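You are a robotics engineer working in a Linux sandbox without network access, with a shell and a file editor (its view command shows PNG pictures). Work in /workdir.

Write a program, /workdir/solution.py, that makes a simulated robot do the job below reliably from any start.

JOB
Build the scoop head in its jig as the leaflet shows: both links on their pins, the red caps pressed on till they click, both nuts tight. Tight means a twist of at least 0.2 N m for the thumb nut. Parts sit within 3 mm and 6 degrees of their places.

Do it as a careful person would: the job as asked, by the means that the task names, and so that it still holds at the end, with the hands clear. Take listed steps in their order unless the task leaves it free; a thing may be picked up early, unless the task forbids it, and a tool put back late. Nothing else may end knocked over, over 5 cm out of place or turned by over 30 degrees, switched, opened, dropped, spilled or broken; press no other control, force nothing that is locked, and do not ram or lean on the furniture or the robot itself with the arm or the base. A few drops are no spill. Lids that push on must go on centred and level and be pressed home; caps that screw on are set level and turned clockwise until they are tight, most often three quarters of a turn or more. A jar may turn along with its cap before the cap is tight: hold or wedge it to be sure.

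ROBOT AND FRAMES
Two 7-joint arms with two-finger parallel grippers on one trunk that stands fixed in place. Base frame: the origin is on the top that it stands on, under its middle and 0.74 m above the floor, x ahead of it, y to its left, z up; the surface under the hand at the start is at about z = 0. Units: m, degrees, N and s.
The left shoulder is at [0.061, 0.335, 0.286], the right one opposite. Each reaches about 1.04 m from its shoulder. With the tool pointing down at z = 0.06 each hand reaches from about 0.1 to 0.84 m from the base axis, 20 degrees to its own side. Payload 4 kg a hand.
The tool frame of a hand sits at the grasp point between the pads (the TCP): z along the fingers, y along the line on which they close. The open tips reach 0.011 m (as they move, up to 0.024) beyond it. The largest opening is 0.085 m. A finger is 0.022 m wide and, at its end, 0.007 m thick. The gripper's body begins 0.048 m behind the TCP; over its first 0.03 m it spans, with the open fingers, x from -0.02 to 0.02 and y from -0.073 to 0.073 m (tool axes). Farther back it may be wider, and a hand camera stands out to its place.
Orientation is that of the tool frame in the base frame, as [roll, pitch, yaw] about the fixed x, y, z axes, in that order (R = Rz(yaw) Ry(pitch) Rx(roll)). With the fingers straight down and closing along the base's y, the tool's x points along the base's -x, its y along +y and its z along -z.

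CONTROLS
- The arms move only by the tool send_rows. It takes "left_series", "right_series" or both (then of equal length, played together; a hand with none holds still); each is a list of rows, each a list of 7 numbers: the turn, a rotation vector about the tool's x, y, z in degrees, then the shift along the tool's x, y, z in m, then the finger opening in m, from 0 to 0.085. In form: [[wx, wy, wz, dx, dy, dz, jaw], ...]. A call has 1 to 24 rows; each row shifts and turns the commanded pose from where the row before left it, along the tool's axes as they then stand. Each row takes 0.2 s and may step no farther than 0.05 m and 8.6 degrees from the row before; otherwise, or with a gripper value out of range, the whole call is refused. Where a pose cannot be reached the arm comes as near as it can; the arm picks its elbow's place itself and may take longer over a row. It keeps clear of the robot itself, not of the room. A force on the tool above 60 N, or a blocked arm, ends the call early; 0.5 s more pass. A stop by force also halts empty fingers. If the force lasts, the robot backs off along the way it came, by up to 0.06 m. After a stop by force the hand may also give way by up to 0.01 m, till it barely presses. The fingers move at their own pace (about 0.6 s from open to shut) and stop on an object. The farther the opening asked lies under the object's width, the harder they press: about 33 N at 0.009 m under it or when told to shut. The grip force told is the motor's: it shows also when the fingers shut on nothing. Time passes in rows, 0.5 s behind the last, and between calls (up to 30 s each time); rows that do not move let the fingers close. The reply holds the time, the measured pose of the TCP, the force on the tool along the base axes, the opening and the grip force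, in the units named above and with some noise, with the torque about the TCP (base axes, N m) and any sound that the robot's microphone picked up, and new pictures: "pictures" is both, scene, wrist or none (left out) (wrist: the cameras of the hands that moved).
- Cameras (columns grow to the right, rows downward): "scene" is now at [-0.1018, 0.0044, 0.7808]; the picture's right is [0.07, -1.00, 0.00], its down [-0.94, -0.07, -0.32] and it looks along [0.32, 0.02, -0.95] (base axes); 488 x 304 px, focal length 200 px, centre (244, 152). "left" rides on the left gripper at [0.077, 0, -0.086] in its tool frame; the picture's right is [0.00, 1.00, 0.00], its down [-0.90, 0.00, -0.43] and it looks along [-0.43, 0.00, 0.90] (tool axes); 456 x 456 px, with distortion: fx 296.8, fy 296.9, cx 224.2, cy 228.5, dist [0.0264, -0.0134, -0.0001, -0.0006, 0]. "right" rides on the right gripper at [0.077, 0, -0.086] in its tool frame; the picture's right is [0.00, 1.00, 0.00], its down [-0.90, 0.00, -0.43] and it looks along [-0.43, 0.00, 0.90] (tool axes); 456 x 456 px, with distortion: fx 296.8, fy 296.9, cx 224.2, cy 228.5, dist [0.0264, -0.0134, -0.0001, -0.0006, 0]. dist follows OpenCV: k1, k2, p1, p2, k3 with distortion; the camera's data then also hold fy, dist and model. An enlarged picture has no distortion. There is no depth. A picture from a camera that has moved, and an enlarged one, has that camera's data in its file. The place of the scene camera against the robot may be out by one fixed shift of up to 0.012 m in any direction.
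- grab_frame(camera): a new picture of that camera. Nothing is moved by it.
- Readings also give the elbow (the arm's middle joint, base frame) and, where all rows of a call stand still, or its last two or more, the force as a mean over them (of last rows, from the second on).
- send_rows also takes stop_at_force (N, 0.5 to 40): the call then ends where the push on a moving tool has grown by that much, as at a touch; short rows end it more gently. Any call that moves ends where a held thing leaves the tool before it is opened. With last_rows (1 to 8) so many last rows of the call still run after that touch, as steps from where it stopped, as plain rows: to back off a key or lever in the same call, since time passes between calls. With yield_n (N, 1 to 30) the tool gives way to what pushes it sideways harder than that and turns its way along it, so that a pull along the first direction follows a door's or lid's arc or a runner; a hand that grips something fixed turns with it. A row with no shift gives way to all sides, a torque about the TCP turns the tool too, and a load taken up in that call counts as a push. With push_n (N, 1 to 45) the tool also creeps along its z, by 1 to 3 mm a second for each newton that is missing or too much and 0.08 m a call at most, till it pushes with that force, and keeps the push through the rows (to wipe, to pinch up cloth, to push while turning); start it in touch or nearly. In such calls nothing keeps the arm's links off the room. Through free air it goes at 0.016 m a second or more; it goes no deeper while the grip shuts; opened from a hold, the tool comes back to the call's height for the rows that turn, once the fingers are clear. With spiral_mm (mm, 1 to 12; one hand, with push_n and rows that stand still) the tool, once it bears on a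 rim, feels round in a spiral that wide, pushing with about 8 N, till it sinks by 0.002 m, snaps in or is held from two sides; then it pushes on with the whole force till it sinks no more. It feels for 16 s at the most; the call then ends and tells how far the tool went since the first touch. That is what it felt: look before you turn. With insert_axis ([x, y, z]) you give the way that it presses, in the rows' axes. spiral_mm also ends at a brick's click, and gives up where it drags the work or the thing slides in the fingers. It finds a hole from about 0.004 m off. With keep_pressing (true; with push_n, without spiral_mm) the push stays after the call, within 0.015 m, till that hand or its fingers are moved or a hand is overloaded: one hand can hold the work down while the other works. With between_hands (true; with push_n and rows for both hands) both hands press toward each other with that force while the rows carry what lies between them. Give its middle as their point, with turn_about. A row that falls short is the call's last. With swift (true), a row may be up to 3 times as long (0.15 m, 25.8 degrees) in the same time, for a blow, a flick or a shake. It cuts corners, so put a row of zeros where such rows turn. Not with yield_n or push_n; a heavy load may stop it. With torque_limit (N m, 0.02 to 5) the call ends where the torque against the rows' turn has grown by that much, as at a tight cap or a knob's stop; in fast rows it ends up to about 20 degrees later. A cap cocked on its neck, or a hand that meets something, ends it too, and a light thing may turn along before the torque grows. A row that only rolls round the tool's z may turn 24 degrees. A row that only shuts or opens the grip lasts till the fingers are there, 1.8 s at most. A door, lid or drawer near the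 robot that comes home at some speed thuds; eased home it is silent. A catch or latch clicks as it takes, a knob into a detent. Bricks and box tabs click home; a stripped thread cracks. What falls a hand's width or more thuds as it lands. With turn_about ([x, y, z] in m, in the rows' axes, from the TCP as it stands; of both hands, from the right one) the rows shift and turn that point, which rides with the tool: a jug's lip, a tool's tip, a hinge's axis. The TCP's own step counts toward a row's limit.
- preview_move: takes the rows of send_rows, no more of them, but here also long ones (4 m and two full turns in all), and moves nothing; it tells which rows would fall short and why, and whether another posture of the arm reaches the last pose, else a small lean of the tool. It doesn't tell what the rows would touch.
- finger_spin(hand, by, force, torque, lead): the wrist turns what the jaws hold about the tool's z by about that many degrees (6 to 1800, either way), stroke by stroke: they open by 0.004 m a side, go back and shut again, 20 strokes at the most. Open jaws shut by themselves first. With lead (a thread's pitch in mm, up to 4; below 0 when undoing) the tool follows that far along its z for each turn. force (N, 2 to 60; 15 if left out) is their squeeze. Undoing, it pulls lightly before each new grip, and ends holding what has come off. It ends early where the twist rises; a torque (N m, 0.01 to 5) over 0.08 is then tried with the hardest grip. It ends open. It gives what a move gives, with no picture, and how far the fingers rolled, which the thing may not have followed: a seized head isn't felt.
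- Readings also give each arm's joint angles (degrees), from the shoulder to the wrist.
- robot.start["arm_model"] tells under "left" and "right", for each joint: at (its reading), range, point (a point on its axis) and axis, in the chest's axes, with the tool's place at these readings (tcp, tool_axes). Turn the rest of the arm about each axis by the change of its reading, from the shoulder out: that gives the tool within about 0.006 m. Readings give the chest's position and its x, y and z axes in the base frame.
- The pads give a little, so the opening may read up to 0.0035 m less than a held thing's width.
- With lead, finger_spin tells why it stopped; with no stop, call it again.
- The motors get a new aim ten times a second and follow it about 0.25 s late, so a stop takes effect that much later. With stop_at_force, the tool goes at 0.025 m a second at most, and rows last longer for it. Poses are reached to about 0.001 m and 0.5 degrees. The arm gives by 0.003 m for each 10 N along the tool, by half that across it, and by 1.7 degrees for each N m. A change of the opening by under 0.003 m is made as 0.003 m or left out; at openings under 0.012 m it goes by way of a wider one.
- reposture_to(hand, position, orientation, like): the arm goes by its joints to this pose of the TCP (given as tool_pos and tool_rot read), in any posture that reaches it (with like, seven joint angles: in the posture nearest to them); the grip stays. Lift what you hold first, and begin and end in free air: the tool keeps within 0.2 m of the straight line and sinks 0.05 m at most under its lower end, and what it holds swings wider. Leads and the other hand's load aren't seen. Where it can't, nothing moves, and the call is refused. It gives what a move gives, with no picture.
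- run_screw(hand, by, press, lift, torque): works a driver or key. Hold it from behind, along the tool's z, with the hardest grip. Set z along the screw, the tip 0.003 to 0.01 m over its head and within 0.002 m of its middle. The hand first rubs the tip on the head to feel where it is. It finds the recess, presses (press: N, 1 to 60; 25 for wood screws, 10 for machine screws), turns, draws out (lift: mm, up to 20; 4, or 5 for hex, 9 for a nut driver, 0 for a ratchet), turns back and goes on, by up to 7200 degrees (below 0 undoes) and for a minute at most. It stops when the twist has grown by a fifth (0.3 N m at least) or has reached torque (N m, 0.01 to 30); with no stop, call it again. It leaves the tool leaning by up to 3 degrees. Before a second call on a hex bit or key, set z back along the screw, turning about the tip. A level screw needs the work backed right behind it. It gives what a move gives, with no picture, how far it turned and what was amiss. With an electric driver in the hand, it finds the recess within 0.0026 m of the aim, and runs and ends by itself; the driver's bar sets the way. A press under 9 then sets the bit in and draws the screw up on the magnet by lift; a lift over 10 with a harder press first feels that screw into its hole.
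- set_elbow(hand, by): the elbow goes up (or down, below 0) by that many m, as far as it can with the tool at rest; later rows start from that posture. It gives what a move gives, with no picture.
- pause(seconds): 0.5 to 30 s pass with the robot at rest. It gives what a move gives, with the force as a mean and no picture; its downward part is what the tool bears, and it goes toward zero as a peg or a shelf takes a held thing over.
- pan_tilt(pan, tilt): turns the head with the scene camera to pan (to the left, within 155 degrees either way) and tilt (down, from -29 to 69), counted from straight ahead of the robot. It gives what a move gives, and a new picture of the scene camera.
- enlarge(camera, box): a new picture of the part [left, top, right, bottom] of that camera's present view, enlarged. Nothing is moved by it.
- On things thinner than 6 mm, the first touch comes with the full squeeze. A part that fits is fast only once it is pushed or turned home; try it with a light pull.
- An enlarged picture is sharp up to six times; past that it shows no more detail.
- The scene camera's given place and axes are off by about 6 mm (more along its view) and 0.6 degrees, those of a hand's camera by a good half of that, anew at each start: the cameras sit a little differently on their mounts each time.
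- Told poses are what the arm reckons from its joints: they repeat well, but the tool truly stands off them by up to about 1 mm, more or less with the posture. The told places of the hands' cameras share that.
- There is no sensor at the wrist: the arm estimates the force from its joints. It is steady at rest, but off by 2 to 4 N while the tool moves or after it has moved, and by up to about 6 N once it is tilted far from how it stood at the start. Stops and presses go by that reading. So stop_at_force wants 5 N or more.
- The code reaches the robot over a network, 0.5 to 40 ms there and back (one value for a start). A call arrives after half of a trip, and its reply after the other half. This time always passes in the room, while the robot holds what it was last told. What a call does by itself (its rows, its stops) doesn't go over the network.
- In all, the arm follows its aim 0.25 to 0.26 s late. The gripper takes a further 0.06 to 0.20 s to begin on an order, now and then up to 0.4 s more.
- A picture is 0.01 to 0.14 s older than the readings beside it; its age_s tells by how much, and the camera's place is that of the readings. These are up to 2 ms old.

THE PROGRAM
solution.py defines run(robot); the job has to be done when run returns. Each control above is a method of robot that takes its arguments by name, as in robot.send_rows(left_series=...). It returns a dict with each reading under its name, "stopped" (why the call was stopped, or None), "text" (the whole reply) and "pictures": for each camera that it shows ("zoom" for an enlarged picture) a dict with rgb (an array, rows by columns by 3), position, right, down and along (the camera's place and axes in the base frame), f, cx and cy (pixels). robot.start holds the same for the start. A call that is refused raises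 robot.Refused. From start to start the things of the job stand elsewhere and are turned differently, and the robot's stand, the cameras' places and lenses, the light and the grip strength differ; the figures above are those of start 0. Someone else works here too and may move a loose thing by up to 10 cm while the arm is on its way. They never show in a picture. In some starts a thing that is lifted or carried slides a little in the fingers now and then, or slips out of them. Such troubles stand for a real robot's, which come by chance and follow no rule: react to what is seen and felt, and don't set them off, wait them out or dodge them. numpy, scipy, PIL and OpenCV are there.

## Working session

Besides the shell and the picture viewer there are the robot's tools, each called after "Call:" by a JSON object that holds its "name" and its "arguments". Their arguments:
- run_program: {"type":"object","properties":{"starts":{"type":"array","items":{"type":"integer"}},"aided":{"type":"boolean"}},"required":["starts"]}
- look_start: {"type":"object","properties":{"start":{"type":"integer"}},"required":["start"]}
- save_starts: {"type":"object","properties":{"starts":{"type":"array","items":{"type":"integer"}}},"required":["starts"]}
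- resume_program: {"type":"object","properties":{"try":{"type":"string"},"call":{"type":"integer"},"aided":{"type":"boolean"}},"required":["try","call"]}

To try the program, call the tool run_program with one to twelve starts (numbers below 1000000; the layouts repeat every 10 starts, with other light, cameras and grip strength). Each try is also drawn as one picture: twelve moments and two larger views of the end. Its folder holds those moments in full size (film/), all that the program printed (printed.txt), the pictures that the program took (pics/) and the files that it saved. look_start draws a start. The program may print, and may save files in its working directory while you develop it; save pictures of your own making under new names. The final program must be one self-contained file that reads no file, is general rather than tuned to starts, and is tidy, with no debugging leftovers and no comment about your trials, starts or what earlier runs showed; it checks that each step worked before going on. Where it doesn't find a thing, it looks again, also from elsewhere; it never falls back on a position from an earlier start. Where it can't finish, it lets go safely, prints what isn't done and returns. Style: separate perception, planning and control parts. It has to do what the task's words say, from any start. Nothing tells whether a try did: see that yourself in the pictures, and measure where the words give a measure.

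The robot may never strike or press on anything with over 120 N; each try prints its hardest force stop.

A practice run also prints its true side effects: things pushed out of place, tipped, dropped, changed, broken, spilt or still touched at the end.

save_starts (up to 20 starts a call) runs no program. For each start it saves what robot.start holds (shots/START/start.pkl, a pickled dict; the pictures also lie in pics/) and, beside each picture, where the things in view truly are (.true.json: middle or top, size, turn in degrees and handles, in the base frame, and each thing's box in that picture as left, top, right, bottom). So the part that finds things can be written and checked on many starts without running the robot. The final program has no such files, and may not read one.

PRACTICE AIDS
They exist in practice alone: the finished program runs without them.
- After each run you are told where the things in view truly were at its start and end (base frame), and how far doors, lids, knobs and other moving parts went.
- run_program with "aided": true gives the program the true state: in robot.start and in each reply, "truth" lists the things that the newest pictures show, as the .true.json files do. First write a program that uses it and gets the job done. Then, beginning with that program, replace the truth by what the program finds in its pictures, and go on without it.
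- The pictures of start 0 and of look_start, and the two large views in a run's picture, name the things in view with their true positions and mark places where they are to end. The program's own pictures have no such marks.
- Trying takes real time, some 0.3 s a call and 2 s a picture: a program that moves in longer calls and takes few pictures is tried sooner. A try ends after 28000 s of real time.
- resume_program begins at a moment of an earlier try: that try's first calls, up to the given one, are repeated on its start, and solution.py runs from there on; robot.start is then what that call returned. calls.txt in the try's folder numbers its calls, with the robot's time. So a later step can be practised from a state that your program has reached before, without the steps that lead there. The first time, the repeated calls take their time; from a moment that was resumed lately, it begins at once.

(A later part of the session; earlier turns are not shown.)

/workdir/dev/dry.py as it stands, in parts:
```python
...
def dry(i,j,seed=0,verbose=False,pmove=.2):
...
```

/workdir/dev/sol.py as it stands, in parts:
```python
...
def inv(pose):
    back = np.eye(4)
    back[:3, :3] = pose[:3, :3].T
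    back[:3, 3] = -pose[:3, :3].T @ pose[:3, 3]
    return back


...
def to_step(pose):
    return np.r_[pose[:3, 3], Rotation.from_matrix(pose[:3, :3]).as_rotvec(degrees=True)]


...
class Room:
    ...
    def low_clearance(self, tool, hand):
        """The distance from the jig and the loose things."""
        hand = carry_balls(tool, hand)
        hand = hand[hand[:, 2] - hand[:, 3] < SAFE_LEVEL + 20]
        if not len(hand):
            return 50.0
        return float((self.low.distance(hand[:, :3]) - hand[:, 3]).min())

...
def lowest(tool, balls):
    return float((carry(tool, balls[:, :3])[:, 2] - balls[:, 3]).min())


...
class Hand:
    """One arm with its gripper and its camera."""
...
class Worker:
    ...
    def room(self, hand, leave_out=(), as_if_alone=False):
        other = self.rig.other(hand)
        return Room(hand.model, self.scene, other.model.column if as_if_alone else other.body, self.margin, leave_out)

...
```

```bash
cd /workdir; sed -n 330,720p src/70_job.py
```

```text
    def drag(self, part):
        """Slides a part some way with the fingertips on its top, and finds it again. Returns whether it moved."""
        rooms, before = [self.room(hand, [part], True) for hand in self.rig.hands], part.centre
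        for arm, tool, way in itertools.islice(drags(rooms, self.scene, part), 1):
            hand = self.rig.hands[arm is rooms[1].arm]
            self.calibrate(hand)
            hand.opening = 0.0
            beside, _ = way_up(rooms[arm is rooms[1].arm], tool, hand_balls(0))
            self.go_over(hand, beside, hand.model.body(tool, bulk(hand.envelope)))
            hand.via([raised(beside, 12), raised(tool, 12)], 15)
            if hand.lower(18, 6, 2):
                hand.feel(np.zeros(3), 9)
                hand.feel(way, 9)
                part.pose = shift(*way) @ part.pose
            hand.line(raised(hand.tool, 16), 4)
            hand.via(way_up(self.room(hand), hand.tool, hand.outline) or [], 15)
            hand.opening = WIDEST_OPENING
            self.examine(hand, part)
        return math.dist(part.centre, before) > 6

    def hand_over(self, giver, plan):
        """Passes the held part to the other hand in the air, which can then put it down the right way up."""
        taker, shape = self.rig.other(giver), plan.part.shape
        self.go_over(giver, plan.delivery)
        self.look_at_load(giver)
        grasp, taker.opening = giver.load.pose @ plan.onward.pose, plan.onward.width + HANDOVER_PLAY
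        route = self.route(taker, grasp @ STAND_OFF)
        if route is None:
            raise Trouble(f"the hands found no way to pass the {shape.name}")
        taker.fly(route, self.room(taker))
        giver.check_load()
        try:
            if taker.line(grasp, 10, stop_at_force=10)["stopped"]:
                raise Trouble(f"the fingers met something at the {shape.name}")
            taker.take(shape, plan.onward, grasp)
            giver.release(HANDOVER_PLAY)
        finally:
            idle = giver if taker.held else taker
            idle.line(idle.tool @ STAND_OFF, 10)
        self.lay_aside(taker)
        if taker.held:
            raise Trouble(f"no place was found for the {shape.name}")

    def put_down(self, hand, pose):
        """Sets the held part on the table, after a look whether the place is still free."""
        held = hand.held
        self.go_over(hand, pose @ inv(held.pose))
        view = hand.picture()
        _, shown = self.look_at_load(hand)
        view.blank_out(hand.load, 4)
        self.scene.update(view)
        goal = pose @ inv(held.pose)
        if self.room(hand).low_clearance(goal, hand.outline) < 3:
            raise Trouble(f"the place for the {held.shape.name} is taken")
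        hand.line(raised(goal, 25), 20)
        if hand.lower(17, 8):
            raise Trouble(f"the {held.shape.name} met something on its way down")
        hand.lower(11, 6, 1.5)
        if not shown:
            self.scene.astray.add(held.shape)
        sure = shown and (lean_of(pose) > 1 or held.shape in self.scene.astray)
        self.scene.loose.append(Thing(held.shape, pose, sure))
        hand.release(8 if shown else 26)
        hand.rise(gently=16)

    def lay_aside(self, hand):
        """Puts the held part down at some free place."""
        room, load = self.room(hand, as_if_alone=True), hand.load
        goals = (goal for place in free_poses(self.scene, load, load.centre)
                 for ease, goal in placings(room, load.shape, place, hand.hold, 8, 4)[:1] if ease > 5)
        for goal in itertools.islice(goals, 0, 40, 8):
            with suppress(Trouble):
                self.put_down(hand, goal)
            if not hand.held:
                return
            hand.rise()

    def fetch(self, shape, seat):
        """Gets a part of this kind into a hand that can seat it. Returns the hand and its plan.

        A part that has fallen on the jig is taken first, and what lies on top of a part is moved before it.
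        """
        scene = self.scene
        for _ in range(8):
            self.search(shape)
            parts = [part for part in scene.of_kind(shape) if not scene.riders(part)]
            parts, goal = (parts, seat) if parts else (scene.riders(scene.of_kind(shape)[0])[:1], None)
            hand, plan = self.choose([[part for part in parts if scene.on_jig(part) == fallen]
                                      for fallen in (True, False)], goal)
            self.calibrate(hand)
            part, views = self.look_at_part(hand, plan)
            if scene.riders(part):
                continue
            taker, plan = self.choose([[part]], goal, hand)
            if taker is hand:
                self.pick(hand, plan, views)
                if plan.direct:
                    return hand, plan
                if plan.onward:
                    self.hand_over(hand, plan)
                else:
                    self.put_down(hand, plan.goal)
        raise Trouble(f"the {shape.name} could not be brought to the jig")


class Job(Worker):
    """The steps of the leaflet."""

    def __init__(self, robot):
        super().__init__(robot)
        self.holds = {}     # by step, the hand that put the part in and its pose at that

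    # ---- getting a part over its pins ----

    def landing(self, step, spin=0.0):
        """The pose in the jig that a part is lowered to; a round part may be turned as is handy."""
        return shift(*step.short) @ step.seat(self.scene.fitted) @ turn(2, 0 if step.shape.symmetry else spin)

    def aim(self, hand, step, spin):
        """Looks at the jig and the held part. Returns the tool's pose with the part lowered."""
        scene, held = self.scene, hand.held
        landing = self.landing(step, spin)
        aside = shift(y=14 * np.sign(landing[1, 3]) * (step.shape is LINK))
        self.go_over(hand, lifted(scene.jig.pose @ landing @ aside @ inv(held.pose), hand.outline))
        wide = hand.picture()
        close, shown = self.look_at_load(hand)
        if not shown or abs(to_step(hand.hold.pose @ held.pose)[3:]).max() > 10:
            raise Trouble(f"the {held.shape.name} lies askew in the fingers")
        if not scene.measure_jig([wide, close], hand.load.solids):
            hand.calibrated = False
            raise Trouble("the jig is not where it was")
        if step.shape in (LINK, CAP):
            scene.measure_linkage([wide, close], hand.load.solids)
        if out_of_reach(scene.fitted):
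            raise Trouble("the slider has slipped back")
        return scene.jig.pose @ self.landing(step, spin) @ inv(held.pose)

    def slide_on(self, hand, step, goal):
        """Lowers the part over its pins, feeling for them where it catches. Returns whether it is down."""
        def height():
            return hand.tool[2, 3] - goal[2, 3]

        leeway = 2.0 if step.shape is COVER else 4.0    # the part may have tilted a little in the fingers
        hand.lower(height() + 3 * step.rests, 8, 3)
        for way in np.diff(FEELING_PATH, axis=0, prepend=0):
            before = height()
            if before < leeway:
                break
            hand.feel(self.scene.jig.pose[:3, :2] @ way, 6)
            if 2 < height() < before - 1.5:
                hand.lower(height() + 3 * step.rests, 12, 3)
        hand.check_load()
        return height() < leeway

    def insert(self, hand, step, spin):
        for _ in range(3):
            goal = self.aim(hand, step, spin)
            hand.line(lifted(goal, hand.outline), 20)
            hand.align(raised(goal, step.entry - self.landing(step)[2, 3] + 3))
            if self.slide_on(hand, step, goal):
                return
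            hand.rise(gently=6)
        raise Trouble(f"the {step.name} did not go on")

    # ---- bringing it home ----

    def press(self, hand, step, force):
        """Pushes on a part with the fingertips, one on each side of any pin. Returns its height above its seat."""
        opening = 0.0 if step.shape in (CAP, LINK) else 9.0
        hand.set_opening(opening)
        top = (self.scene.jig.pose @ step.seat(self.scene.fitted))[2, 3] + step.shape.grip.top + tip_reach(opening)
        hand.lower(hand.tool[2, 3] - top + 1 + force / 4, force, 3)
        return hand.tool[2, 3] - top

    def let_go(self, hand, step):
        hand.release(6)

    def push_forward(self, hand, step=None):
        """Moves the slider along its slots until it stops against the bushes."""
        jig = self.scene.jig.pose
        hand.line(raised(hand.tool, 2))
        hand.line(jig @ shift(14) @ inv(jig) @ hand.tool, 1.5, stop_at_force=11)
        hand.release(6)

    def close_up(self):
        """Grips the slider again where it lies, and pushes it forward."""
        hand, pose = self.holds["slider"]
        hand.opening = SLIDER.grip.width + 10
        self.go_over(hand, pose)
        hand.align(raised(pose, 20))
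        if hand.lower(19, 8):
            raise Trouble("the fingers met something at the slider")
        hand.set_opening(0)
        self.push_forward(hand)
        self.scene.fitted["slider"].pose = shift(SLIDER_X, 0, BLOCK_TOP)
        hand.rise(gently=16)

    def press_down(self, hand, step):
        """Lets go of a jaw that leaves the fingers no room, and pushes it the rest of the way."""
        hand.release(3)
        hand.line(raised(hand.tool, step.shape.grip.depth + 4), 5)
        self.press(hand, step, 10)

    def snap_on(self, hand, step):
        """Presses a cap until it is heard to click."""
        for _ in range(3):
            if not self.rig.heard_click():
                hand.lower(5, 12, 1.5)
        hand.release(6)

    def screw_down(self, hand, step):
        """Turns a nut down its stud until it is tight."""
        seated = raised(self.scene.jig.pose @ step.seat(self.scene.fitted) @ hand.hold.pose, 2)
        hand.line(raised(hand.tool, 1))
        for _ in range(8):
            hand.spin(TIGHTENING)
            hand.line(seated @ turn(2, yaw_of(inv(seated) @ hand.tool) - 90))
            if hand.wring(TIGHTENING) >= TIGHT:
                return
        raise GiveUp(f"the {step.name} did not get tight")

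    def put_in(self, hand, step, spin):
        self.rig.sounds.clear()
        self.insert(hand, step, spin)
        self.holds[step.name] = hand, hand.tool.copy()
        step.finish(self, hand, step)
        self.scene.fitted[step.name] = Thing(step.shape, step.seat(self.scene.fitted))
        hand.rise(gently=16)

    # ---- checking it ----

    def seen_in_place(self, hand, step):
        scene, attitude = self.scene, hand.tool
        part = scene.fitted[step.name]
        for side in (0, 50, -50):
            with suppress(Trouble):
                view = self.look(hand, Thing(part.shape, scene.jig.pose @ part.pose), turn(2, side) @ attitude, 170)
                scene.measure_jig([view])
                scene.measure_linkage([view])
                seat = step.seat(scene.fitted)
                fit = scene.measure_fitted([view], part, part.pose, firmness(1, 1, 1, 0.3, 0.3, 1))
                if fit.support > 0.55 and apart(fit.pose, seat) < 2.5 and abs(fit.pose[2, 3] - seat[2, 3]) < 2:
                    return True
        return False

    def check(self, step):
        """Makes sure that a part is home, after a push if need be. If it is not, it counts as loose again."""
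        scene, (hand, pose) = self.scene, self.holds[step.name]
        if (step.shape is not CAP or self.rig.heard_click()) and self.seen_in_place(hand, step):
            return
        self.go_over(hand, pose)
        height = self.press(hand, step, 30 if step.shape is CAP else 12)
        hand.rise(gently=8)
        fast = step.shape is NUT or step.shape is CAP and self.rig.heard_click()
        if abs(height) > 2 or not (fast or self.seen_in_place(hand, step)):
            part = scene.fitted.pop(step.name)
            stray = Thing(part.shape, raised(scene.jig.pose @ part.pose, max(height, 0)))
            scene.lose(stray)
            scene.loose.append(stray)
            raise Trouble(f"the {step.name} is not in its place")

    # ---- the whole job ----

    def do(self, step):
        self.search(JIG)
        if any(hand.held for hand in self.rig.hands):
            raise Trouble("a hand is not free")
        if step.name not in self.scene.fitted:
            if out_of_reach(self.scene.fitted):
                self.close_up()
            hand, plan = self.fetch(step.shape, self.landing(step))
            self.put_in(hand, step, yaw_of(inv(self.scene.jig.pose) @ plan.goal))
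        self.check(step)

    def recover(self):
        """Brings the hands up into free air, with nothing in them."""
        for hand in self.rig.hands:
            with suppress(Trouble):
                hand.rise(gently=8 * (lowest(hand.tool, hand.outline) < SAFE_LEVEL - 5))
                if hand.held:
                    self.lay_aside(hand)

    def stand_back(self):
        """Takes both arms away from the middle of the table and starts afresh with the cameras."""
        for hand in self.rig.hands:
            hand.calibrated = False
            with suppress(Trouble):
                self.make_way(hand, beads((100, 0, 300), (600, 0, 300), 120))
        self.scene.forget()
        self.scene.update(self.rig.overview())

    def persist(self, step):
        """Tries a step until it has worked."""
        for attempt in range(14):
            try:
                self.margin = WIDE_MARGIN if attempt < 5 else NARROW_MARGIN
                return self.do(step)
            except Trouble as trouble:
                print(f"{step.name}: {trouble}")
                self.recover()
                if attempt % 3 == 2:
                    self.stand_back()
        raise GiveUp(f"the {step.name} could not be put in")

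    def report(self, steps):
        """Looks once more at the caps and the cover, which keep all other parts in."""
        hand, _ = self.holds[steps[-1].name]
        unseen = [step.name for step in steps if step.shape in (CAP, COVER) and not self.seen_in_place(hand, step)]
        print(f"All parts went in, but these do not show now: {', '.join(unseen)}." if unseen
              else "The scoop head is built.")

    def run(self):
        steps, done = leaflet_steps(), 0
        try:
            for step in steps:
                self.persist(step)
                done += 1
            self.report(steps)
        except Exception as reason:
            print(f"Stopped: {reason}. Not done: {', '.join(step.name for step in steps[done:])}.")
            self.recover()
        for hand in self.rig.hands:
            with suppress(Trouble):
                hand.rise(180)


def run(robot):
    Job(robot).run()
```

```bash
cd /workdir; cat src/60_control.py
```

```text
# =============================================================================
# Control
# =============================================================================

class Trouble(Exception):
    """Something went wrong that another try may put right."""


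class GiveUp(Exception):
    """The job cannot be finished."""


def camera_pose(picture):
    pose = shift(*1000 * np.asarray(picture["position"]))
    u, _, vt = np.linalg.svd(np.array([picture["right"], picture["down"], picture["along"]]).T)
    pose[:3, :3] = u @ vt
    return pose


class Hand:
    """One arm with its gripper and its camera."""

    AIM_STEP, AIM_TURN = 1.09, 0.5      # the arm takes its aims in steps of this size

    def __init__(self, rig, name):
        self.rig, self.name = rig, name
        start = rig.robot.start
        foot, shoulder = 1000 * (np.array(start["arm_model"][name]["point"][:2]) + start["chest position"])
        self.model = ArmModel(name, (*foot[:2], shoulder[2]))
        self.read(start)
        picture = start["pictures"][name]
        self.told_mount = self.mount = inv(self.tool) @ camera_pose(picture)
        self.lens = picture["f"], np.array([picture["cx"], picture["cy"]]), len(picture["rgb"])
        self.table_colour = None
        self.opening = WIDEST_OPENING
        self.held = None        # a Thing with its pose in the tool frame
        self.hold = None        # the way in which it was taken
        self.gripped = 0.0      # the opening that the fingers read with it
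        self.calibrated = False
        self.waiting = False    # whether it stands out of the other's way

    def read(self, reply):
        value = lambda key: np.array(reply[f"{self.name}_{key}"], float)
        self.tool = shift(*1000 * value("tool_pos"))
        self.tool[:3, :3] = Rotation.from_euler("xyz", value("tool_rot"), degrees=True).as_matrix()
        self.joints, self.elbow = value("joint angles"), 1000 * value("elbow")
        self.force, self.torque, self.width = value("force"), value("torque"), 1000 * float(value("width"))

    @property
    def outline(self):
        """The hand and its load as balls in the tool frame."""
        balls = hand_balls(min(self.width, WIDEST_OPENING))
        return np.r_[balls, carry_balls(self.held.pose, self.held.shape.balls)] if self.held else balls

    @property
    def envelope(self):
        """The outline, with the fingers also where they are about to go."""
        return self.outline if self.held else np.r_[self.outline, finger_balls(self.opening)]

    @property
    def load(self):
        return Thing(self.held.shape, self.tool @ self.held.pose)

    @property
    def body(self):
        return np.r_[self.model.column, self.model.body(self.tool, self.outline, self.elbow)]

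    # ---- moving ----

    def send(self, steps, **options):
        """Plays steps (shift, turn) in the tool's axes. Returns the reply to the last call."""
        rows = [[*map(float, step[3:]), *(float(mm) / 1000 for mm in step[:3]), self.opening / 1000]
                for step in steps]
        for first in range(0, len(rows), 24):
            reply = self.rig.call("send_rows", **{f"{self.name}_series": rows[first:first + 24]}, **options)
            if reply["stopped"]:
                break
        return reply

    def follow(self, poses, **options):
        return self.send([to_step(inv(a) @ b) for a, b in zip([self.tool] + poses, poses)], **options)

    def line(self, goal, stride=25.0, **options):
        step = to_step(inv(self.tool) @ goal)
        count = math.ceil(max(np.linalg.norm(step[:3]), 5.5 * np.linalg.norm(step[3:]), 0.01) / stride)
        return self.follow([self.tool @ from_step(step * (i + 1) / count) for i in range(count)], **options)

    def via(self, poses, stride):
        """Goes in straight lines through some poses."""
        for pose in poses:
            if abs(self.error_to(pose)).max() > 1.5:
                self.line(pose, stride)

    def error_to(self, goal):
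        """The shift and the turn, about the base's axes, that are left to the goal."""
        return np.r_[goal[:3, 3] - self.tool[:3, 3], to_step(goal @ inv(self.tool))[3:]]

    def align(self, goal):
        """Comes as close to a pose nearby as the arm's steps allow."""
        self.line(goal, 10)
        steps = np.repeat([self.AIM_STEP, self.AIM_TURN], 3)
        for _ in range(3):
            error = self.error_to(goal)
            error = np.round(error / steps) * steps * (abs(error) > 0.6 * steps)
            if not error.any():
                break
            self.line(shift(*self.tool[:3, 3] + error[:3]) @ from_step([0, 0, 0, *error[3:]])
                      @ shift(*-self.tool[:3, 3]) @ self.tool)

    def lower(self, by, force, stride=5.0):
        """Goes straight down until it meets that force. Returns whether it did."""
        return bool(self.line(raised(self.tool, -by), stride, stop_at_force=force)["stopped"])

    def feel(self, way, force):
        """Slides along a way, given in the base frame, while pushing lightly down."""
        count = max(2, math.ceil(np.linalg.norm(way) / 4))
        return self.send([np.r_[way @ self.tool[:3, :3] / count, 0, 0, 0]] * count, push_n=force)

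    def rise(self, level=SAFE_LEVEL, gently=0.0):
        if gently:
            self.line(raised(self.tool, gently), 4)
        goal = lifted(self.tool, self.outline, level)
        if goal[2, 3] > self.tool[2, 3] + 1:
            self.line(goal, 20)

    def set_opening(self, opening):
        self.opening = float(np.clip(opening, 0, WIDEST_OPENING))
        return self.send([np.zeros(6)])

    def take(self, shape, hold, grasp):
        """Shuts the fingers on a part; `grasp` is where the tool would stand for exactly that hold."""
        opening = self.opening
        self.set_opening(0)
        if abs(self.width - hold.width + 1) > 3:
            self.set_opening(opening)
            raise Trouble(f"the fingers did not get the {shape.name}")
        x, _, z = (inv(self.tool) @ grasp)[:3, 3]
        self.held, self.hold, self.gripped = Thing(shape, shift(x, 0, z) @ inv(hold.pose)), hold, self.width

    def release(self, play):
        """Opens the fingers that much wider than the part."""
        self.set_opening(max(self.hold.width, self.width) + play)
        self.held = None

    def spin(self, torque):
        """Turns a nut clockwise for a while, or until it meets that twist, and lets go."""
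        self.rig.call("finger_spin", hand=self.name, by=1800, force=15, torque=torque, lead=NUT_PITCH)
        self.held = None
        self.set_opening(NUT.grip.width + 13)

    def wring(self, torque):
        """Turns a nut on with the hardest grip and lets go. Returns the twist at which it stands fast, or 0.

        A weak grip slips before that twist is reached; the nut's lobes then push the fingers apart.
        """
        def twist():
            self.send([np.array([0, 0, 0, 0, 0, 6])])
            return self.torque[2]

        opening, idle = self.opening, np.median([twist() for _ in range(3)])
        self.set_opening(0)
        most, widths = 0.0, [self.width]
        while most < torque and len(widths) <= 12:
            most = max(most, twist() - idle)
            widths.append(self.width)
        self.set_opening(opening)
        slipped = max(widths - np.minimum.accumulate(widths)) > 0.6
        return most if most >= torque or slipped else 0.0

    def reposture(self, goal, posture, room):
        """Goes by the joints to a pose in a given posture. Returns whether there was room for that."""
        hand = self.outline
        least = min(0.0, room.clearance(self.tool, hand, self.elbow) - 3)
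        for joints in np.linspace(self.joints, posture, 9)[1:-1]:
            elbow, tool = self.model.frames(joints)
            if room.clearance(tool, hand, elbow) < least or min(room.low_clearance(tool, hand),
                                                                lowest(tool, hand) - 50) < 10:
                return False
        try:
            self.rig.call("reposture_to", hand=self.name, position=(goal[:3, 3] / 1000).tolist(),
                          orientation=Rotation.from_matrix(goal[:3, :3]).as_euler("xyz", degrees=True).tolist(),
                          like=posture.tolist())
        except Trouble:
            return False
        return True

    def tidy_posture(self, room):
        """Brings the elbow back on top, which the plans count on. Returns whether it is there."""
        posture = self.model.posture(self.tool)
        if posture is None or (math.dist(self.elbow, self.model.frames(posture)[0]) < 75 and not (
                (abs(self.joints) > 135) & (abs(self.joints) > abs(posture) + 8))[::2].any()):
            return True
        here, top = self.tool.copy(), lifted(self.tool, self.outline)
        self.via([top], 20)
        done = (posture := self.model.posture(top)) is not None and self.reposture(top, posture, room)
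        self.via([here], 20)
        return done

    def fly(self, route, room):
        """Follows a route through the air and checks that it got there. An arm that gets stuck goes back."""
        self.waiting = False
        for leg in route:
            for part in np.array_split(np.arange(len(leg)), math.ceil(len(leg) / 14)):
                before, goal = (self.tool, self.joints), leg[part[-1]]
                reply = self.follow([leg[i] for i in part])
                self.check_load()
                error = self.error_to(goal)
                if reply["stopped"] or np.linalg.norm(error[:3]) > 8 or np.linalg.norm(error[3:]) > 3:
                    if reply["stopped"] or not self.tidy_posture(room):
                        self.reposture(*before, room)
                    raise Trouble(f"the {self.name} arm fell short on its way")
                self.tidy_posture(room)

    def check_load(self):
        if self.held and self.width < 1.5:
            self.rig.dropped.append(self.load)
            self.held = None
            raise Trouble(f"the {self.rig.dropped[-1].shape.name} slipped out")
        if self.held and abs(self.width - self.gripped) > 4:
            self.gripped = self.width
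            raise Trouble(f"the {self.held.shape.name} shifted in the fingers")

    # ---- looking ----

    def picture(self, target=None, half_size=0.0):
        """A view of that much round a target, or of all that the camera sees."""
        self.rig.settle()
        focal, centre, size = self.lens
        half, middle = size // 2, np.array([size // 2] * 2)
        if target is not None:
            seen = carry(inv(self.tool @ self.mount), target)
            half = int(np.clip(focal * half_size / seen[2], size / 12, size / 2))
            middle = np.clip(centre + focal * seen[:2] / seen[2], half, size - half).astype(int)
        box = [int(edge) for edge in (*middle - half, *middle + half)]
        picture = self.rig.robot.enlarge(camera=self.name, box=box)["pictures"]["zoom"]
        self.tool[:3, :3] = (camera_pose(picture) @ inv(self.told_mount))[:3, :3]
        if target is None:
            self.table_colour = table_colour(picture["rgb"])
        opening = self.hold.width + 0.5 if self.held else min(self.width, WIDEST_OPENING)
        own = carry_balls(self.tool, hand_balls(opening) + (0, 0, 0, 1))
        others = np.r_[MAST, self.model.column, self.rig.other(self).body] + (0, 0, 0, 3)
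        return View(picture["rgb"], self.tool @ self.mount, picture["f"],
                    (picture["cx"] - 0.5, picture["cy"] - 0.5), self.table_colour, np.r_[own, others])


class Rig:
    """The robot: its two hands and its head camera."""

    def __init__(self, robot):
        self.robot = robot
        self.hands = [Hand(self, "left"), Hand(self, "right")]
        self.sounds = []
        self.dropped = []       # the parts that slipped out, each where that was noticed
        self.head_offset = np.zeros(3)
        self.at_rest = True

    def other(self, hand):
        return self.hands[hand is self.hands[0]]

    def call(self, control, **arguments):
        try:
            reply = getattr(self.robot, control)(**arguments)
        except self.robot.Refused as refusal:
            raise Trouble(f"{control} was refused: {refusal}") from refusal
        for hand in self.hands:
            hand.read(reply)
        self.at_rest = control == "pause"
        self.sounds += [line for line in reply["text"].splitlines() if line.startswith("heard")]
        return reply

    def settle(self):
        """Lets the arms come to rest, since a picture is older than the readings beside it."""
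        if not self.at_rest:
            self.call("pause", seconds=0.5)

    def heard_click(self):
        return any("snap" in sound or "click" in sound for sound in self.sounds)

    def overview(self):
        """The head camera's view, put together from enlarged tiles."""
        height, width = self.robot.start["pictures"]["scene"]["rgb"].shape[:2]
        w, h = width // 4, height // 4
        tiles = [[self.robot.enlarge(camera="scene", box=[w * i, h * j, w * i + w, h * j + h])["pictures"]["zoom"]
                  for i in range(4)] for j in range(4)]
        rgb = np.vstack([np.hstack([tile["rgb"] for tile in row]) for row in tiles])
        first = tiles[0][0]
        balls = np.concatenate([MAST] + [hand.body for hand in self.hands]) + (0, 0, 0, 8)
        return View(rgb, shift(*self.head_offset) @ camera_pose(first), first["f"],
                    (first["cx"] - 0.5, first["cy"] - 0.5), table_colour(rgb), balls)
```

```bash
cd /workdir/dev; sed -n 150,220p dry.py; sed -n 1,175p ../src/50_planning.py
```

```text
    sol.Worker.choose=choose
    def examine(s,h,p):
        try: return _ex(s,h,p)
        except Trouble as e:
            if verbose: print('   examine',h.name,p.shape.name,p.centre,e)
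            raise
    sol.Worker.examine=examine
    for n in ('verify',):
        if hasattr(sol.Job,n): setattr(sol.Job,n,lambda *a:True)
_take=sol.Hand.take;_read=sol.Hand.read;_lap=sol.Worker.look_at_part;_choose=sol.Worker.choose
_ex=sol.Worker.examine;_do=sol.Job.do
def do(s,step):
    try: return _do(s,step)
    except (Trouble,GiveUp): raise
    except Exception: sol.print(traceback.format_exc()[-700:]); raise
sol.Job.do=do
def dry(i,j,seed=0,verbose=False,pmove=.2):
    w=World(i,j,seed);w.pmove=pmove;w.staged=w.narrow=w.handovers=0;install(w,verbose);out=[]
    sol.print=lambda *a:(out.append(' '.join(map(str,a))),verbose and print('>>',*a))
    t=time.process_time();w.job=job=sol.Job(types.SimpleNamespace(start=w.start))
    import signal
    def alarm(n,f):
        w.events.insert(0,'CPU '+'<'.join(x.name for x in traceback.extract_stack(f)[::-1] if 'sol.py' in x.filename)[-200:]);raise TooLong
    signal.signal(signal.SIGALRM,alarm);signal.alarm(150)
    try: job.run()
    except TooLong: out.append('Stopped: too long at '+str(len(job.scene.fitted)))
    except Exception: out.append(traceback.format_exc()[-600:])
    signal.alarm(0);ok=out[-1].startswith('The scoop')
    msgs=[m for k,m in enumerate(out[:-1]) if 'not where' not in m and 'slipped' not in m and m not in out[:k]]
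    print(i,j,seed,'OK ' if ok else 'FAIL',f'sim {w.time:.0f} cpu {time.process_time()-t:.0f} staged {w.staged} narrow {w.narrow} ho {w.handovers}',*w.drops,msgs[:4] or '',w.events[:2] or '','' if ok else [m for m in out if m.startswith(('Stopped','Traceback'))][0][-400:].split('Not done')[0],flush=True)
    return w,job,ok
def _d(a): return dry(*a)[2]
if __name__=='__main__':
    from multiprocessing import Pool
    a=sys.argv[1:]
    if a[0]=='same': L=[(i,i,int(a[1])) for i in range(10)]
    elif a[0]=='mix':
        r=np.random.default_rng(int(a[1]));L=[(k%10,int(r.integers(10)),int(a[1])) for k in range(int(a[2]))]
    else:
        w,job,ok=dry(*map(int,a),verbose=True)
        sheet([top(job.scene,[(h.model,h.tool) for h in job.rig.hands],k=.55,extra=w.things)],c=1);sys.exit()
    with Pool(2) as p: R=p.map(_d,L,1)
    print(sum(R),'of',len(R))
SAFE_LEVEL = 112.0      # above the jig and all loose things
SAFE_INSET = 200.0      # from the table's edge, so that a part that falls stays on it
WIDE_MARGIN, NARROW_MARGIN = 16.0, 5.0


class Room:
    """What one arm has to keep clear of, and by what margin."""

    def __init__(self, arm, scene, other_arm, margin, leave_out=()):
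        self.arm, self.table, self.misses, self.margin = arm, scene.table, scene.misses, margin
        self.balls = np.r_[MAST + (0, 0, 0, 0.6 * margin), HEAD, other_arm + (0, 0, 0, margin)]
        self.column = arm.column + (0, 0, 0, 0.7 * margin)
        self.tall = solids_of(scene.backdrop()).grown(margin)
        self.wall = scene.wall() + (0, 0, 0, 10 + 2.5 * margin)
        self.low = solids_of([thing for thing in scene.loose if thing not in leave_out] + scene.assembly())

    def clearance(self, tool, hand, elbow=None):
        """The room to spare from tall things; `hand` is the hand with its load, as balls."""
        hand = carry_balls(tool, hand)
        body = np.r_[self.arm.limb_balls(tool, elbow)[2:], hand]
        return min(ball_gap(body, self.balls), ball_gap(hand, self.column), lowest(tool, PALM) - self.margin,
                   float((self.tall.distance(body[:, :3]) - body[:, 3]).min()), ball_gap(body[6:], self.wall),
                   float(self.table.inset(tool[:3, 3])) + 130)

    def low_clearance(self, tool, hand):
        """The distance from the jig and the loose things."""
        hand = carry_balls(tool, hand)
        hand = hand[hand[:, 2] - hand[:, 3] < SAFE_LEVEL + 20]
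        if not len(hand):
            return 50.0
        return float((self.low.distance(hand[:, :3]) - hand[:, 3]).min())

    def ease(self, tool, hand):
        """Above 0 where the arm can take this pose; the more the better."""
        slack = self.arm.slack(tool)
        return slack if slack < 0 else min(slack, self.clearance(tool, hand))

    def groping_ease(self, tool, hand):
        """The same for a hand that feels its way: at a pinch, its fingertips may brush against things."""
        allowance = (self.margin == NARROW_MARGIN) * (NARROW_MARGIN + 4)
        return self.ease(tool, hand - np.outer(hand[:, 2] > -15, (0, 0, 0, allowance)))


def lowest(tool, balls):
    return float((carry(tool, balls[:, :3])[:, 2] - balls[:, 3]).min())


def lifted(tool, hand, level=SAFE_LEVEL):
    """The pose, raised until the hand and its load are above that level."""
    return raised(tool, max(0.0, level - lowest(tool, hand)))


def leg_poses(arm, start, end, stride):
    """Poses from one polar place to another, no more than `stride` apart."""
    probe = [arm.from_polar(polar) for polar in np.linspace(start, end, 7)]
    steps = np.array([to_step(inv(a) @ b) for a, b in zip(probe, probe[1:])])
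    length = max(np.linalg.norm(steps[:, :3], axis=1).max(), 5.5 * np.linalg.norm(steps[:, 3:], axis=1).max())
    return [arm.from_polar(polar) for polar in np.linspace(start, end, math.ceil(6 * length / stride) + 1)[1:]]


class Router:
    """Finds clear ways through the air from one pose to another. Its stops are polar places."""

    def __init__(self, room, start, goal, hand, inset):
        self.room, self.hand = room, hand
        self.least_inset = min(inset, *room.table.inset([start[:3, 3], goal[:3, 3]]) - 15)
        self.start, self.goal = room.arm.to_polar(start), room.arm.to_polar(goal)
        self.least = min(0.0, room.ease(start, hand) - 1)
        self.least_low = min(10.0, room.low_clearance(start, hand) - 1, room.low_clearance(goal, hand) - 1)
        self.verdicts = {}

    def free(self, pose):
        return (self.room.table.inset(pose[:3, 3]) >= self.least_inset and self.room.ease(pose, self.hand) >= self.least
                and self.room.low_clearance(pose, self.hand) >= self.least_low)

    def clear(self, here, there):
        key = here.tobytes(), there.tobytes()
        if key not in self.verdicts:
            poses = leg_poses(self.room.arm, here, there, 20)[::-1]
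            self.verdicts[key] = (all(map(self.free, poses[::4] + poses[2::4] + poses[1::2]))
                                  and self.room.arm.smooth(poses + [self.room.arm.from_polar(here)]))
        return self.verdicts[key]

    def plain_stops(self):
        """The direct way, then ways up, round at some radius, and down."""
        a, b = self.start, self.goal
        yield [a, b]
        for height, radius, turn_first in itertools.product((0, 175, 230, 330), (None, 275, 400, 560), (0, 1)):
            up, over = a.copy(), b.copy()
            up[2] = over[2] = max(height, a[2], b[2])
            attitude = (over if turn_first else up)[3:]
            yield [a, up, np.r_[up[0], radius or up[1], up[2], attitude],
                   np.r_[over[0], radius or over[1], up[2], attitude], over, b]

    def winding_stops(self):
        """Ways by random places, joined up from both ends."""
        random = np.random.default_rng(0)
        ends = np.array([self.start, self.goal])
        trees = [[[end]] for end in ends]
        for _ in range(250):
            blend = ends[0] + (ends[1] - ends[0]) * np.clip(random.uniform(-0.3, 1.3, 6), 0, 1)
            spot = blend + random.normal(0, 1, 6) * (12, 70, 0, 5, 5, 35) + (0, 0, random.uniform(0, 330), 0, 0, 0)
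            if random.random() < 0.4:
                spot[1], spot[3:5] = random.uniform(170, 330), 0
            if abs(spot[5]) > 178 or not self.free(self.room.arm.from_polar(spot)):
                continue
            links = [next((path for path in sorted(tree, key=lambda path: np.linalg.norm(
                (path[-1] - spot) * (6, 1, 1, 5, 5, 2)) + 100 * len(path))[:3] if self.clear(path[-1], spot)), None)
                for tree in trees]
            if all(links):
                yield links[0] + [spot] + links[1][::-1]
                return
            for tree, link in zip(trees, links):
                tree += [link + [spot]] if link else []

    def legs(self, thorough):
        if self.free(self.room.arm.from_polar(self.goal)):
            for stops in itertools.chain(self.plain_stops(), self.winding_stops() if thorough else ()):
                legs = [(here, there) for here, there in zip(stops, stops[1:]) if abs(here - there).max() > 0.01]
                if all(self.clear(*leg) for leg in legs):
                    return legs
        return None


def find_route(room, start, goal, hand, loaded, thorough=True):
    """A clear way through the air as a list of legs, each a list of poses; or None.

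    A load is carried slowly and, if that can be done, well inside the table's edge.
    """
    for inset in (SAFE_INSET, 80, -np.inf) if loaded else [-np.inf]:
        legs = Router(room, start, goal, hand, inset).legs(thorough and inset < 0)
        if legs is not None:
            return [leg_poses(room.arm, *leg, 35 if loaded else 45) for leg in legs]
    return None


def skimming(room, scene, start, route, hand, last_height):
    """The route, brought as near to the table as is safe, so that a load that slips does not bounce far."""
    def least_height(pose):
        balls = carry_balls(pose, hand)
        floors = np.where(obstacles.query(balls[:, :2])[0] < balls[:, 3] + 30, SAFE_LEVEL, level)
        low = raised(pose, min(0.0, (floors + balls[:, 3] - balls[:, 2]).max()))
        return (low if room.ease(low, hand) > 0 else pose)[2, 3]

    obstacles, level = cKDTree(scene.obstacles()), scene.loose_level() + 12
    poses = [pose for leg in route for pose in leg]
    least = np.array([start[2, 3], *map(least_height, poses)])
    least[-1] = max(least[-1], last_height)
    rows_apart = abs(np.arange(len(least)) - np.arange(1, len(least))[:, None])
    heights = iter((least - 20 * np.maximum(rows_apart - 1, 0)).max(1))
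    lowered = [[raised(pose, min(0.0, next(heights) - pose[2, 3])) for pose in leg] for leg in route]
    clear = all(room.ease(new, hand) > min(0.0, room.ease(old, hand)) - 1
                for old, new in zip(poses, itertools.chain(*lowered)))
    return lowered if clear else route


def way_up(room, start, hand):
    """A pose beside this one and a pose in free air above that, clear of anything overhead; or None."""
    least = min(0.0, room.groping_ease(start, hand) - 1)
    for aside in np.concatenate([[(0, 0)]] + [circle(0, 0, reach, 12) for reach in (15, 30, 50, 80, 120)]):
        out = shift(*aside) @ start
        top = lifted(out, hand)
        slide = [shift(*aside * share) @ start for share in (0.2, 0.4, 0.6, 0.8, 1) if aside.any()]
        climb = [raised(out, by) for by in np.linspace(0, top[2, 3] - out[2, 3], 7)]
        if (room.ease(top, hand) > 0 and all(room.groping_ease(pose, hand) >= least for pose in climb + slide)
                and all(room.low_clearance(pose, hand) > 2 for pose in slide + climb * bool(slide))):
            return out, top
    return None


# ---- how to hold a part, and where to take it -------------------------------


@dataclass(eq=False)
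class Hold:
```

```bash
cd /workdir/dev; cat > dry_low.py <<'EOF'
import dry as D, sol, sys
from off import *
_fly=sol.Hand.fly
def fly(s,route,room):
    if s.held:
        P=[s.tool]+[p for l in route for p in l]
        st=np.array([to_step(inv(a)@b) for a,b in zip(P,P[1:])]) if len(P)>1 else np.zeros((1,6))
        H=[lowest(p,s.outline) for p in P]
        lc=min(room.low_clearance(p,s.outline) for p in P[1:]) if len(P)>1 else 0
        import traceback
        who='<'.join(x.name for x in traceback.extract_stack()[::-1] if 'sol.py' in x.filename)[:30]
        print(f'{s.name[0]} {s.held.shape.name:10s} {who:30s} n={len(st)} maxrow {np.linalg.norm(st[:,:3],axis=1).max():.0f}/{np.linalg.norm(st[:,3:],axis=1).max():.1f} lc {lc:.0f} H',' '.join(f'{h:.0f}' for h in H))
    return _fly(s,route,room)
sol.Hand.fly=fly
for i in map(int,sys.argv[1:]): D.dry(i,i,0)
EOF
timeout 500 python3 dry_low.py 2 3 5
```

```text
r left jaw   go_over<aim<insert<put_in<do<p n=13 maxrow 27/5.9 lc 36 H 8 25 42 59 76 93 110 110 111 111 111 111 112 112
r right jaw  go_over<aim<insert<put_in<do<p n=15 maxrow 25/6.3 lc 35 H 7 25 42 59 76 90 110 110 110 111 111 111 111 112 112 112
r bush       go_over<aim<insert<put_in<do<p n=14 maxrow 38/3.3 lc 17 H 16 35 40 43 63 83 103 110 111 111 111 111 112 112 112
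l bush       go_over<put_down<fetch<do<pers n=11 maxrow 32/6.0 lc 48 H 8 25 40 40 40 40 40 44 64 84 104 104
r bush       go_over<aim<insert<put_in<do<p n=11 maxrow 22/6.0 lc 18 H 8 25 42 59 76 93 110 110 111 111 112 112
r slider     go_over<aim<insert<put_in<do<p n=12 maxrow 30/5.2 lc 18 H 7 24 40 50 70 90 110 110 111 111 111 112 112
r link       go_over<aim<insert<put_in<do<p n=24 maxrow 31/5.8 lc 30 H 8 25 42 59 76 93 110 112 112 112 112 112 112 112 112 112 112 112 112 112 112 112 112 112 112
l link       go_over<aim<insert<put_in<do<p n=21 maxrow 37/2.3 lc 17 H 23 40 40 40 40 40 40 40 51 71 91 111 111 111 111 111 111 112 112 112 112 112
l cap        go_over<aim<insert<put_in<do<p n=28 maxrow 24/6.1 lc 35 H 7 24 40 40 40 40 40 40 40 40 40 40 40 40 56 76 89 109 111 111 111 111 111 112 112 112 112 112 112
r cap        go_over<put_down<fetch<do<pers n=30 maxrow 40/6.3 lc 44 H 8 25 40 40 40 40 59 79 99 99 99 86 106 126 146 146 146 146 126 106 86 66 46 40 40 40 49 69 87 87 87
r cap        go_over<aim<insert<put_in<do<p n=14 maxrow 25/5.6 lc 35 H 8 25 42 59 76 90 110 110 110 111 111 111 111 112 112
l cover      go_over<aim<insert<put_in<do<p n=26 maxrow 19/6.1 lc 18 H 6 24 41 58 75 93 104 104 110 110 110 110 111 111 111 111 111 111 111 111 111 111 112 112 112 112 112
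l nut        go_over<aim<insert<put_in<do<p n=18 maxrow 28/6.2 lc 18 H 8 25 40 40 40 46 66 86 106 111 111 111 111 111 111 112 112 112 112
l nut        go_over<aim<insert<put_in<do<p n=20 maxrow 36/2.1 lc 19 H 8 25 40 50 70 90 110 110 110 110 111 111 106 86 102 111 111 112 112 112 112
2 2 0 OK  sim 436 cpu 22 staged 2.0 narrow 0 ho 0   
r left jaw   go_over<aim<insert<put_in<do<p n=12 maxrow 29/2.9 lc 36 H 6 23 40 58 70 90 110 110 111 111 111 112 112
r right jaw  go_over<aim<insert<put_in<do<p n=13 maxrow 30/2.7 lc 31 H 6 23 41 58 70 90 110 110 111 111 111 111 112 112
r bush       go_over<aim<insert<put_in<do<p n=11 maxrow 34/6.0 lc 16 H 8 25 42 59 67 87 107 110 111 111 112 112
r bush       go_over<put_down<fetch<do<pers n=19 maxrow 25/6.0 lc 18 H 8 25 40 40 40 40 40 40 40 40 40 40 40 40 40 40 40 40 56 56
r bush       go_over<aim<insert<put_in<do<p n=18 maxrow 39/5.0 lc 16 H 8 25 40 40 40 51 71 91 110 110 111 111 111 111 111 112 112 112 112
r slider     go_over<aim<insert<put_in<do<p n=32 maxrow 26/6.2 lc 18 H 7 24 40 40 40 40 40 40 40 40 46 66 86 106 110 111 111 111 111 111 111 111 111 111 112 112 112 112 112 112 112 112 112
r link       go_over<aim<insert<put_in<do<p n=18 maxrow 37/1.4 lc 31 H 23 40 40 40 40 40 40 40 51 71 91 111 111 111 111 112 112 112 112
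l link       go_over<put_down<fetch<do<pers n=16 maxrow 34/0.3 lc 39 H 22 40 48 48 48 48 48 47 46 46 45 46 52 65 71 83 83
l link       go_over<aim<insert<put_in<do<p n=10 maxrow 22/5.1 lc 31 H 8 25 42 59 73 90 110 111 111 112 112
r cap        go_over<aim<insert<put_in<do<p n=38 maxrow 35/5.4 lc 34 H 8 25 42 59 76 93 110 143 176 210 243 274 294 314 334 354 374 394 394 394 394 394 393 393 393 373 353 333 313 293 273 252 232 212 192 172 152 132 112
r cap        go_over<put_down<fetch<do<pers n=21 maxrow 17/6.1 lc 26 H 8 25 40 40 40 40 40 40 40 40 40 40 40 40 40 40 40 40 40 40 44 45
r cap        go_over<aim<insert<put_in<do<p n=21 maxrow 22/6.0 lc 30 H 8 25 42 59 71 71 89 109 110 110 111 111 111 111 111 111 111 111 112 112 112 112
r cover      go_over<aim<insert<put_in<do<p n=34 maxrow 22/6.2 lc 16 H 7 24 41 58 68 70 90 110 110 110 110 110 111 111 111 111 111 111 111 111 111 111 111 111 111 111 111 111 111 111 111 112 112 112 112
l nut        go_over<aim<insert<put_in<do<p n=13 maxrow 39/2.1 lc 17 H 8 25 40 40 40 51 71 91 111 111 111 111 112 112
l nut        go_over<aim<insert<put_in<do<p n=18 maxrow 40/3.8 lc 16 H 8 25 40 40 40 51 71 91 110 110 111 111 111 111 111 111 112 112 112
3 3 0 OK  sim 446 cpu 30 staged 3.0 narrow 0 ho 0   
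r left jaw   go_over<aim<insert<put_in<do<p n=23 maxrow 35/0.5 lc 35 H 8 25 42 59 70 70 70 70 70 70 70 70 70 70 70 70 71 91 111 111 112 112 112 112
l right jaw  go_over<aim<insert<put_in<do<p n=24 maxrow 27/6.3 lc 17 H 7 24 42 59 70 70 70 70 70 70 71 91 111 111 111 111 111 111 111 111 112 112 112 112 112
l bush       go_over<aim<insert<put_in<do<p n=12 maxrow 34/6.2 lc 16 H 8 25 40 40 40 51 71 91 111 111 111 112 112
l bush       go_over<put_down<fetch<do<pers n=14 maxrow 36/5.6 lc 66 H 7 25 40 40 40 40 40 40 40 44 64 67 87 107 107
l bush       go_over<aim<insert<put_in<do<p n=11 maxrow 36/2.5 lc 16 H 8 25 40 40 47 67 87 107 111 111 112 112
l slider     go_over<aim<insert<put_in<do<p n=12 maxrow 29/6.0 lc 15 H 8 25 42 59 76 93 110 110 111 111 111 112 112
l link       go_over<aim<insert<put_in<do<p n=20 maxrow 37/2.7 lc 27 H 22 40 40 40 40 40 40 40 40 40 40 40 50 70 90 110 112 112 112 112 112
r link       go_over<put_down<fetch<do<pers n=24 maxrow 35/6.3 lc 51 H 8 25 40 40 40 40 40 40 40 40 40 40 40 40 51 71 91 111 111 111 106 98 86 86 82
l link       go_over<aim<insert<put_in<do<p n=11 maxrow 32/4.1 lc 28 H 8 25 42 59 73 90 110 110 111 111 112 112
r cap        go_over<aim<insert<put_in<do<p n=10 maxrow 34/3.7 lc 34 H 7 25 42 59 76 85 105 111 111 112 112
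r cap        go_over<put_down<fetch<do<pers n=16 maxrow 36/6.0 lc 61 H 7 24 40 40 40 40 40 40 40 40 40 40 45 65 85 105 106
l cap        go_over<aim<insert<put_in<do<p n=13 maxrow 34/2.2 lc 23 H 8 25 42 59 76 93 110 110 111 111 111 111 112 112
r cover      go_over<put_down<fetch<do<pers n=23 maxrow 26/6.3 lc 40 H 8 25 42 59 73 82 102 110 110 110 109 109 109 109 109 109 109 110 110 110 110 110 110 111
r cover      go_over<aim<insert<put_in<do<p n=11 maxrow 31/0.0 lc 17 H 8 25 42 59 76 93 110 110 111 111 112 112
l nut        go_over<aim<insert<put_in<do<p n=16 maxrow 37/4.1 lc 17 H 16 35 40 40 40 40 40 40 51 71 91 111 111 111 112 112 112
r nut        go_over<put_down<fetch<do<pers n=32 maxrow 39/6.4 lc 54 H 8 25 42 59 76 93 100 100 100 80 60 40 40 40 40 40 40 40 40 40 40 40 51 72 92 112 112 112 112 112 112 106 106
r nut        go_over<aim<insert<put_in<do<p n=12 maxrow 32/5.0 lc 17 H 8 25 42 59 76 86 106 110 111 111 111 112 112
5 5 0 OK  sim 527 cpu 33 staged 5.0 narrow 0 ho 0   
```

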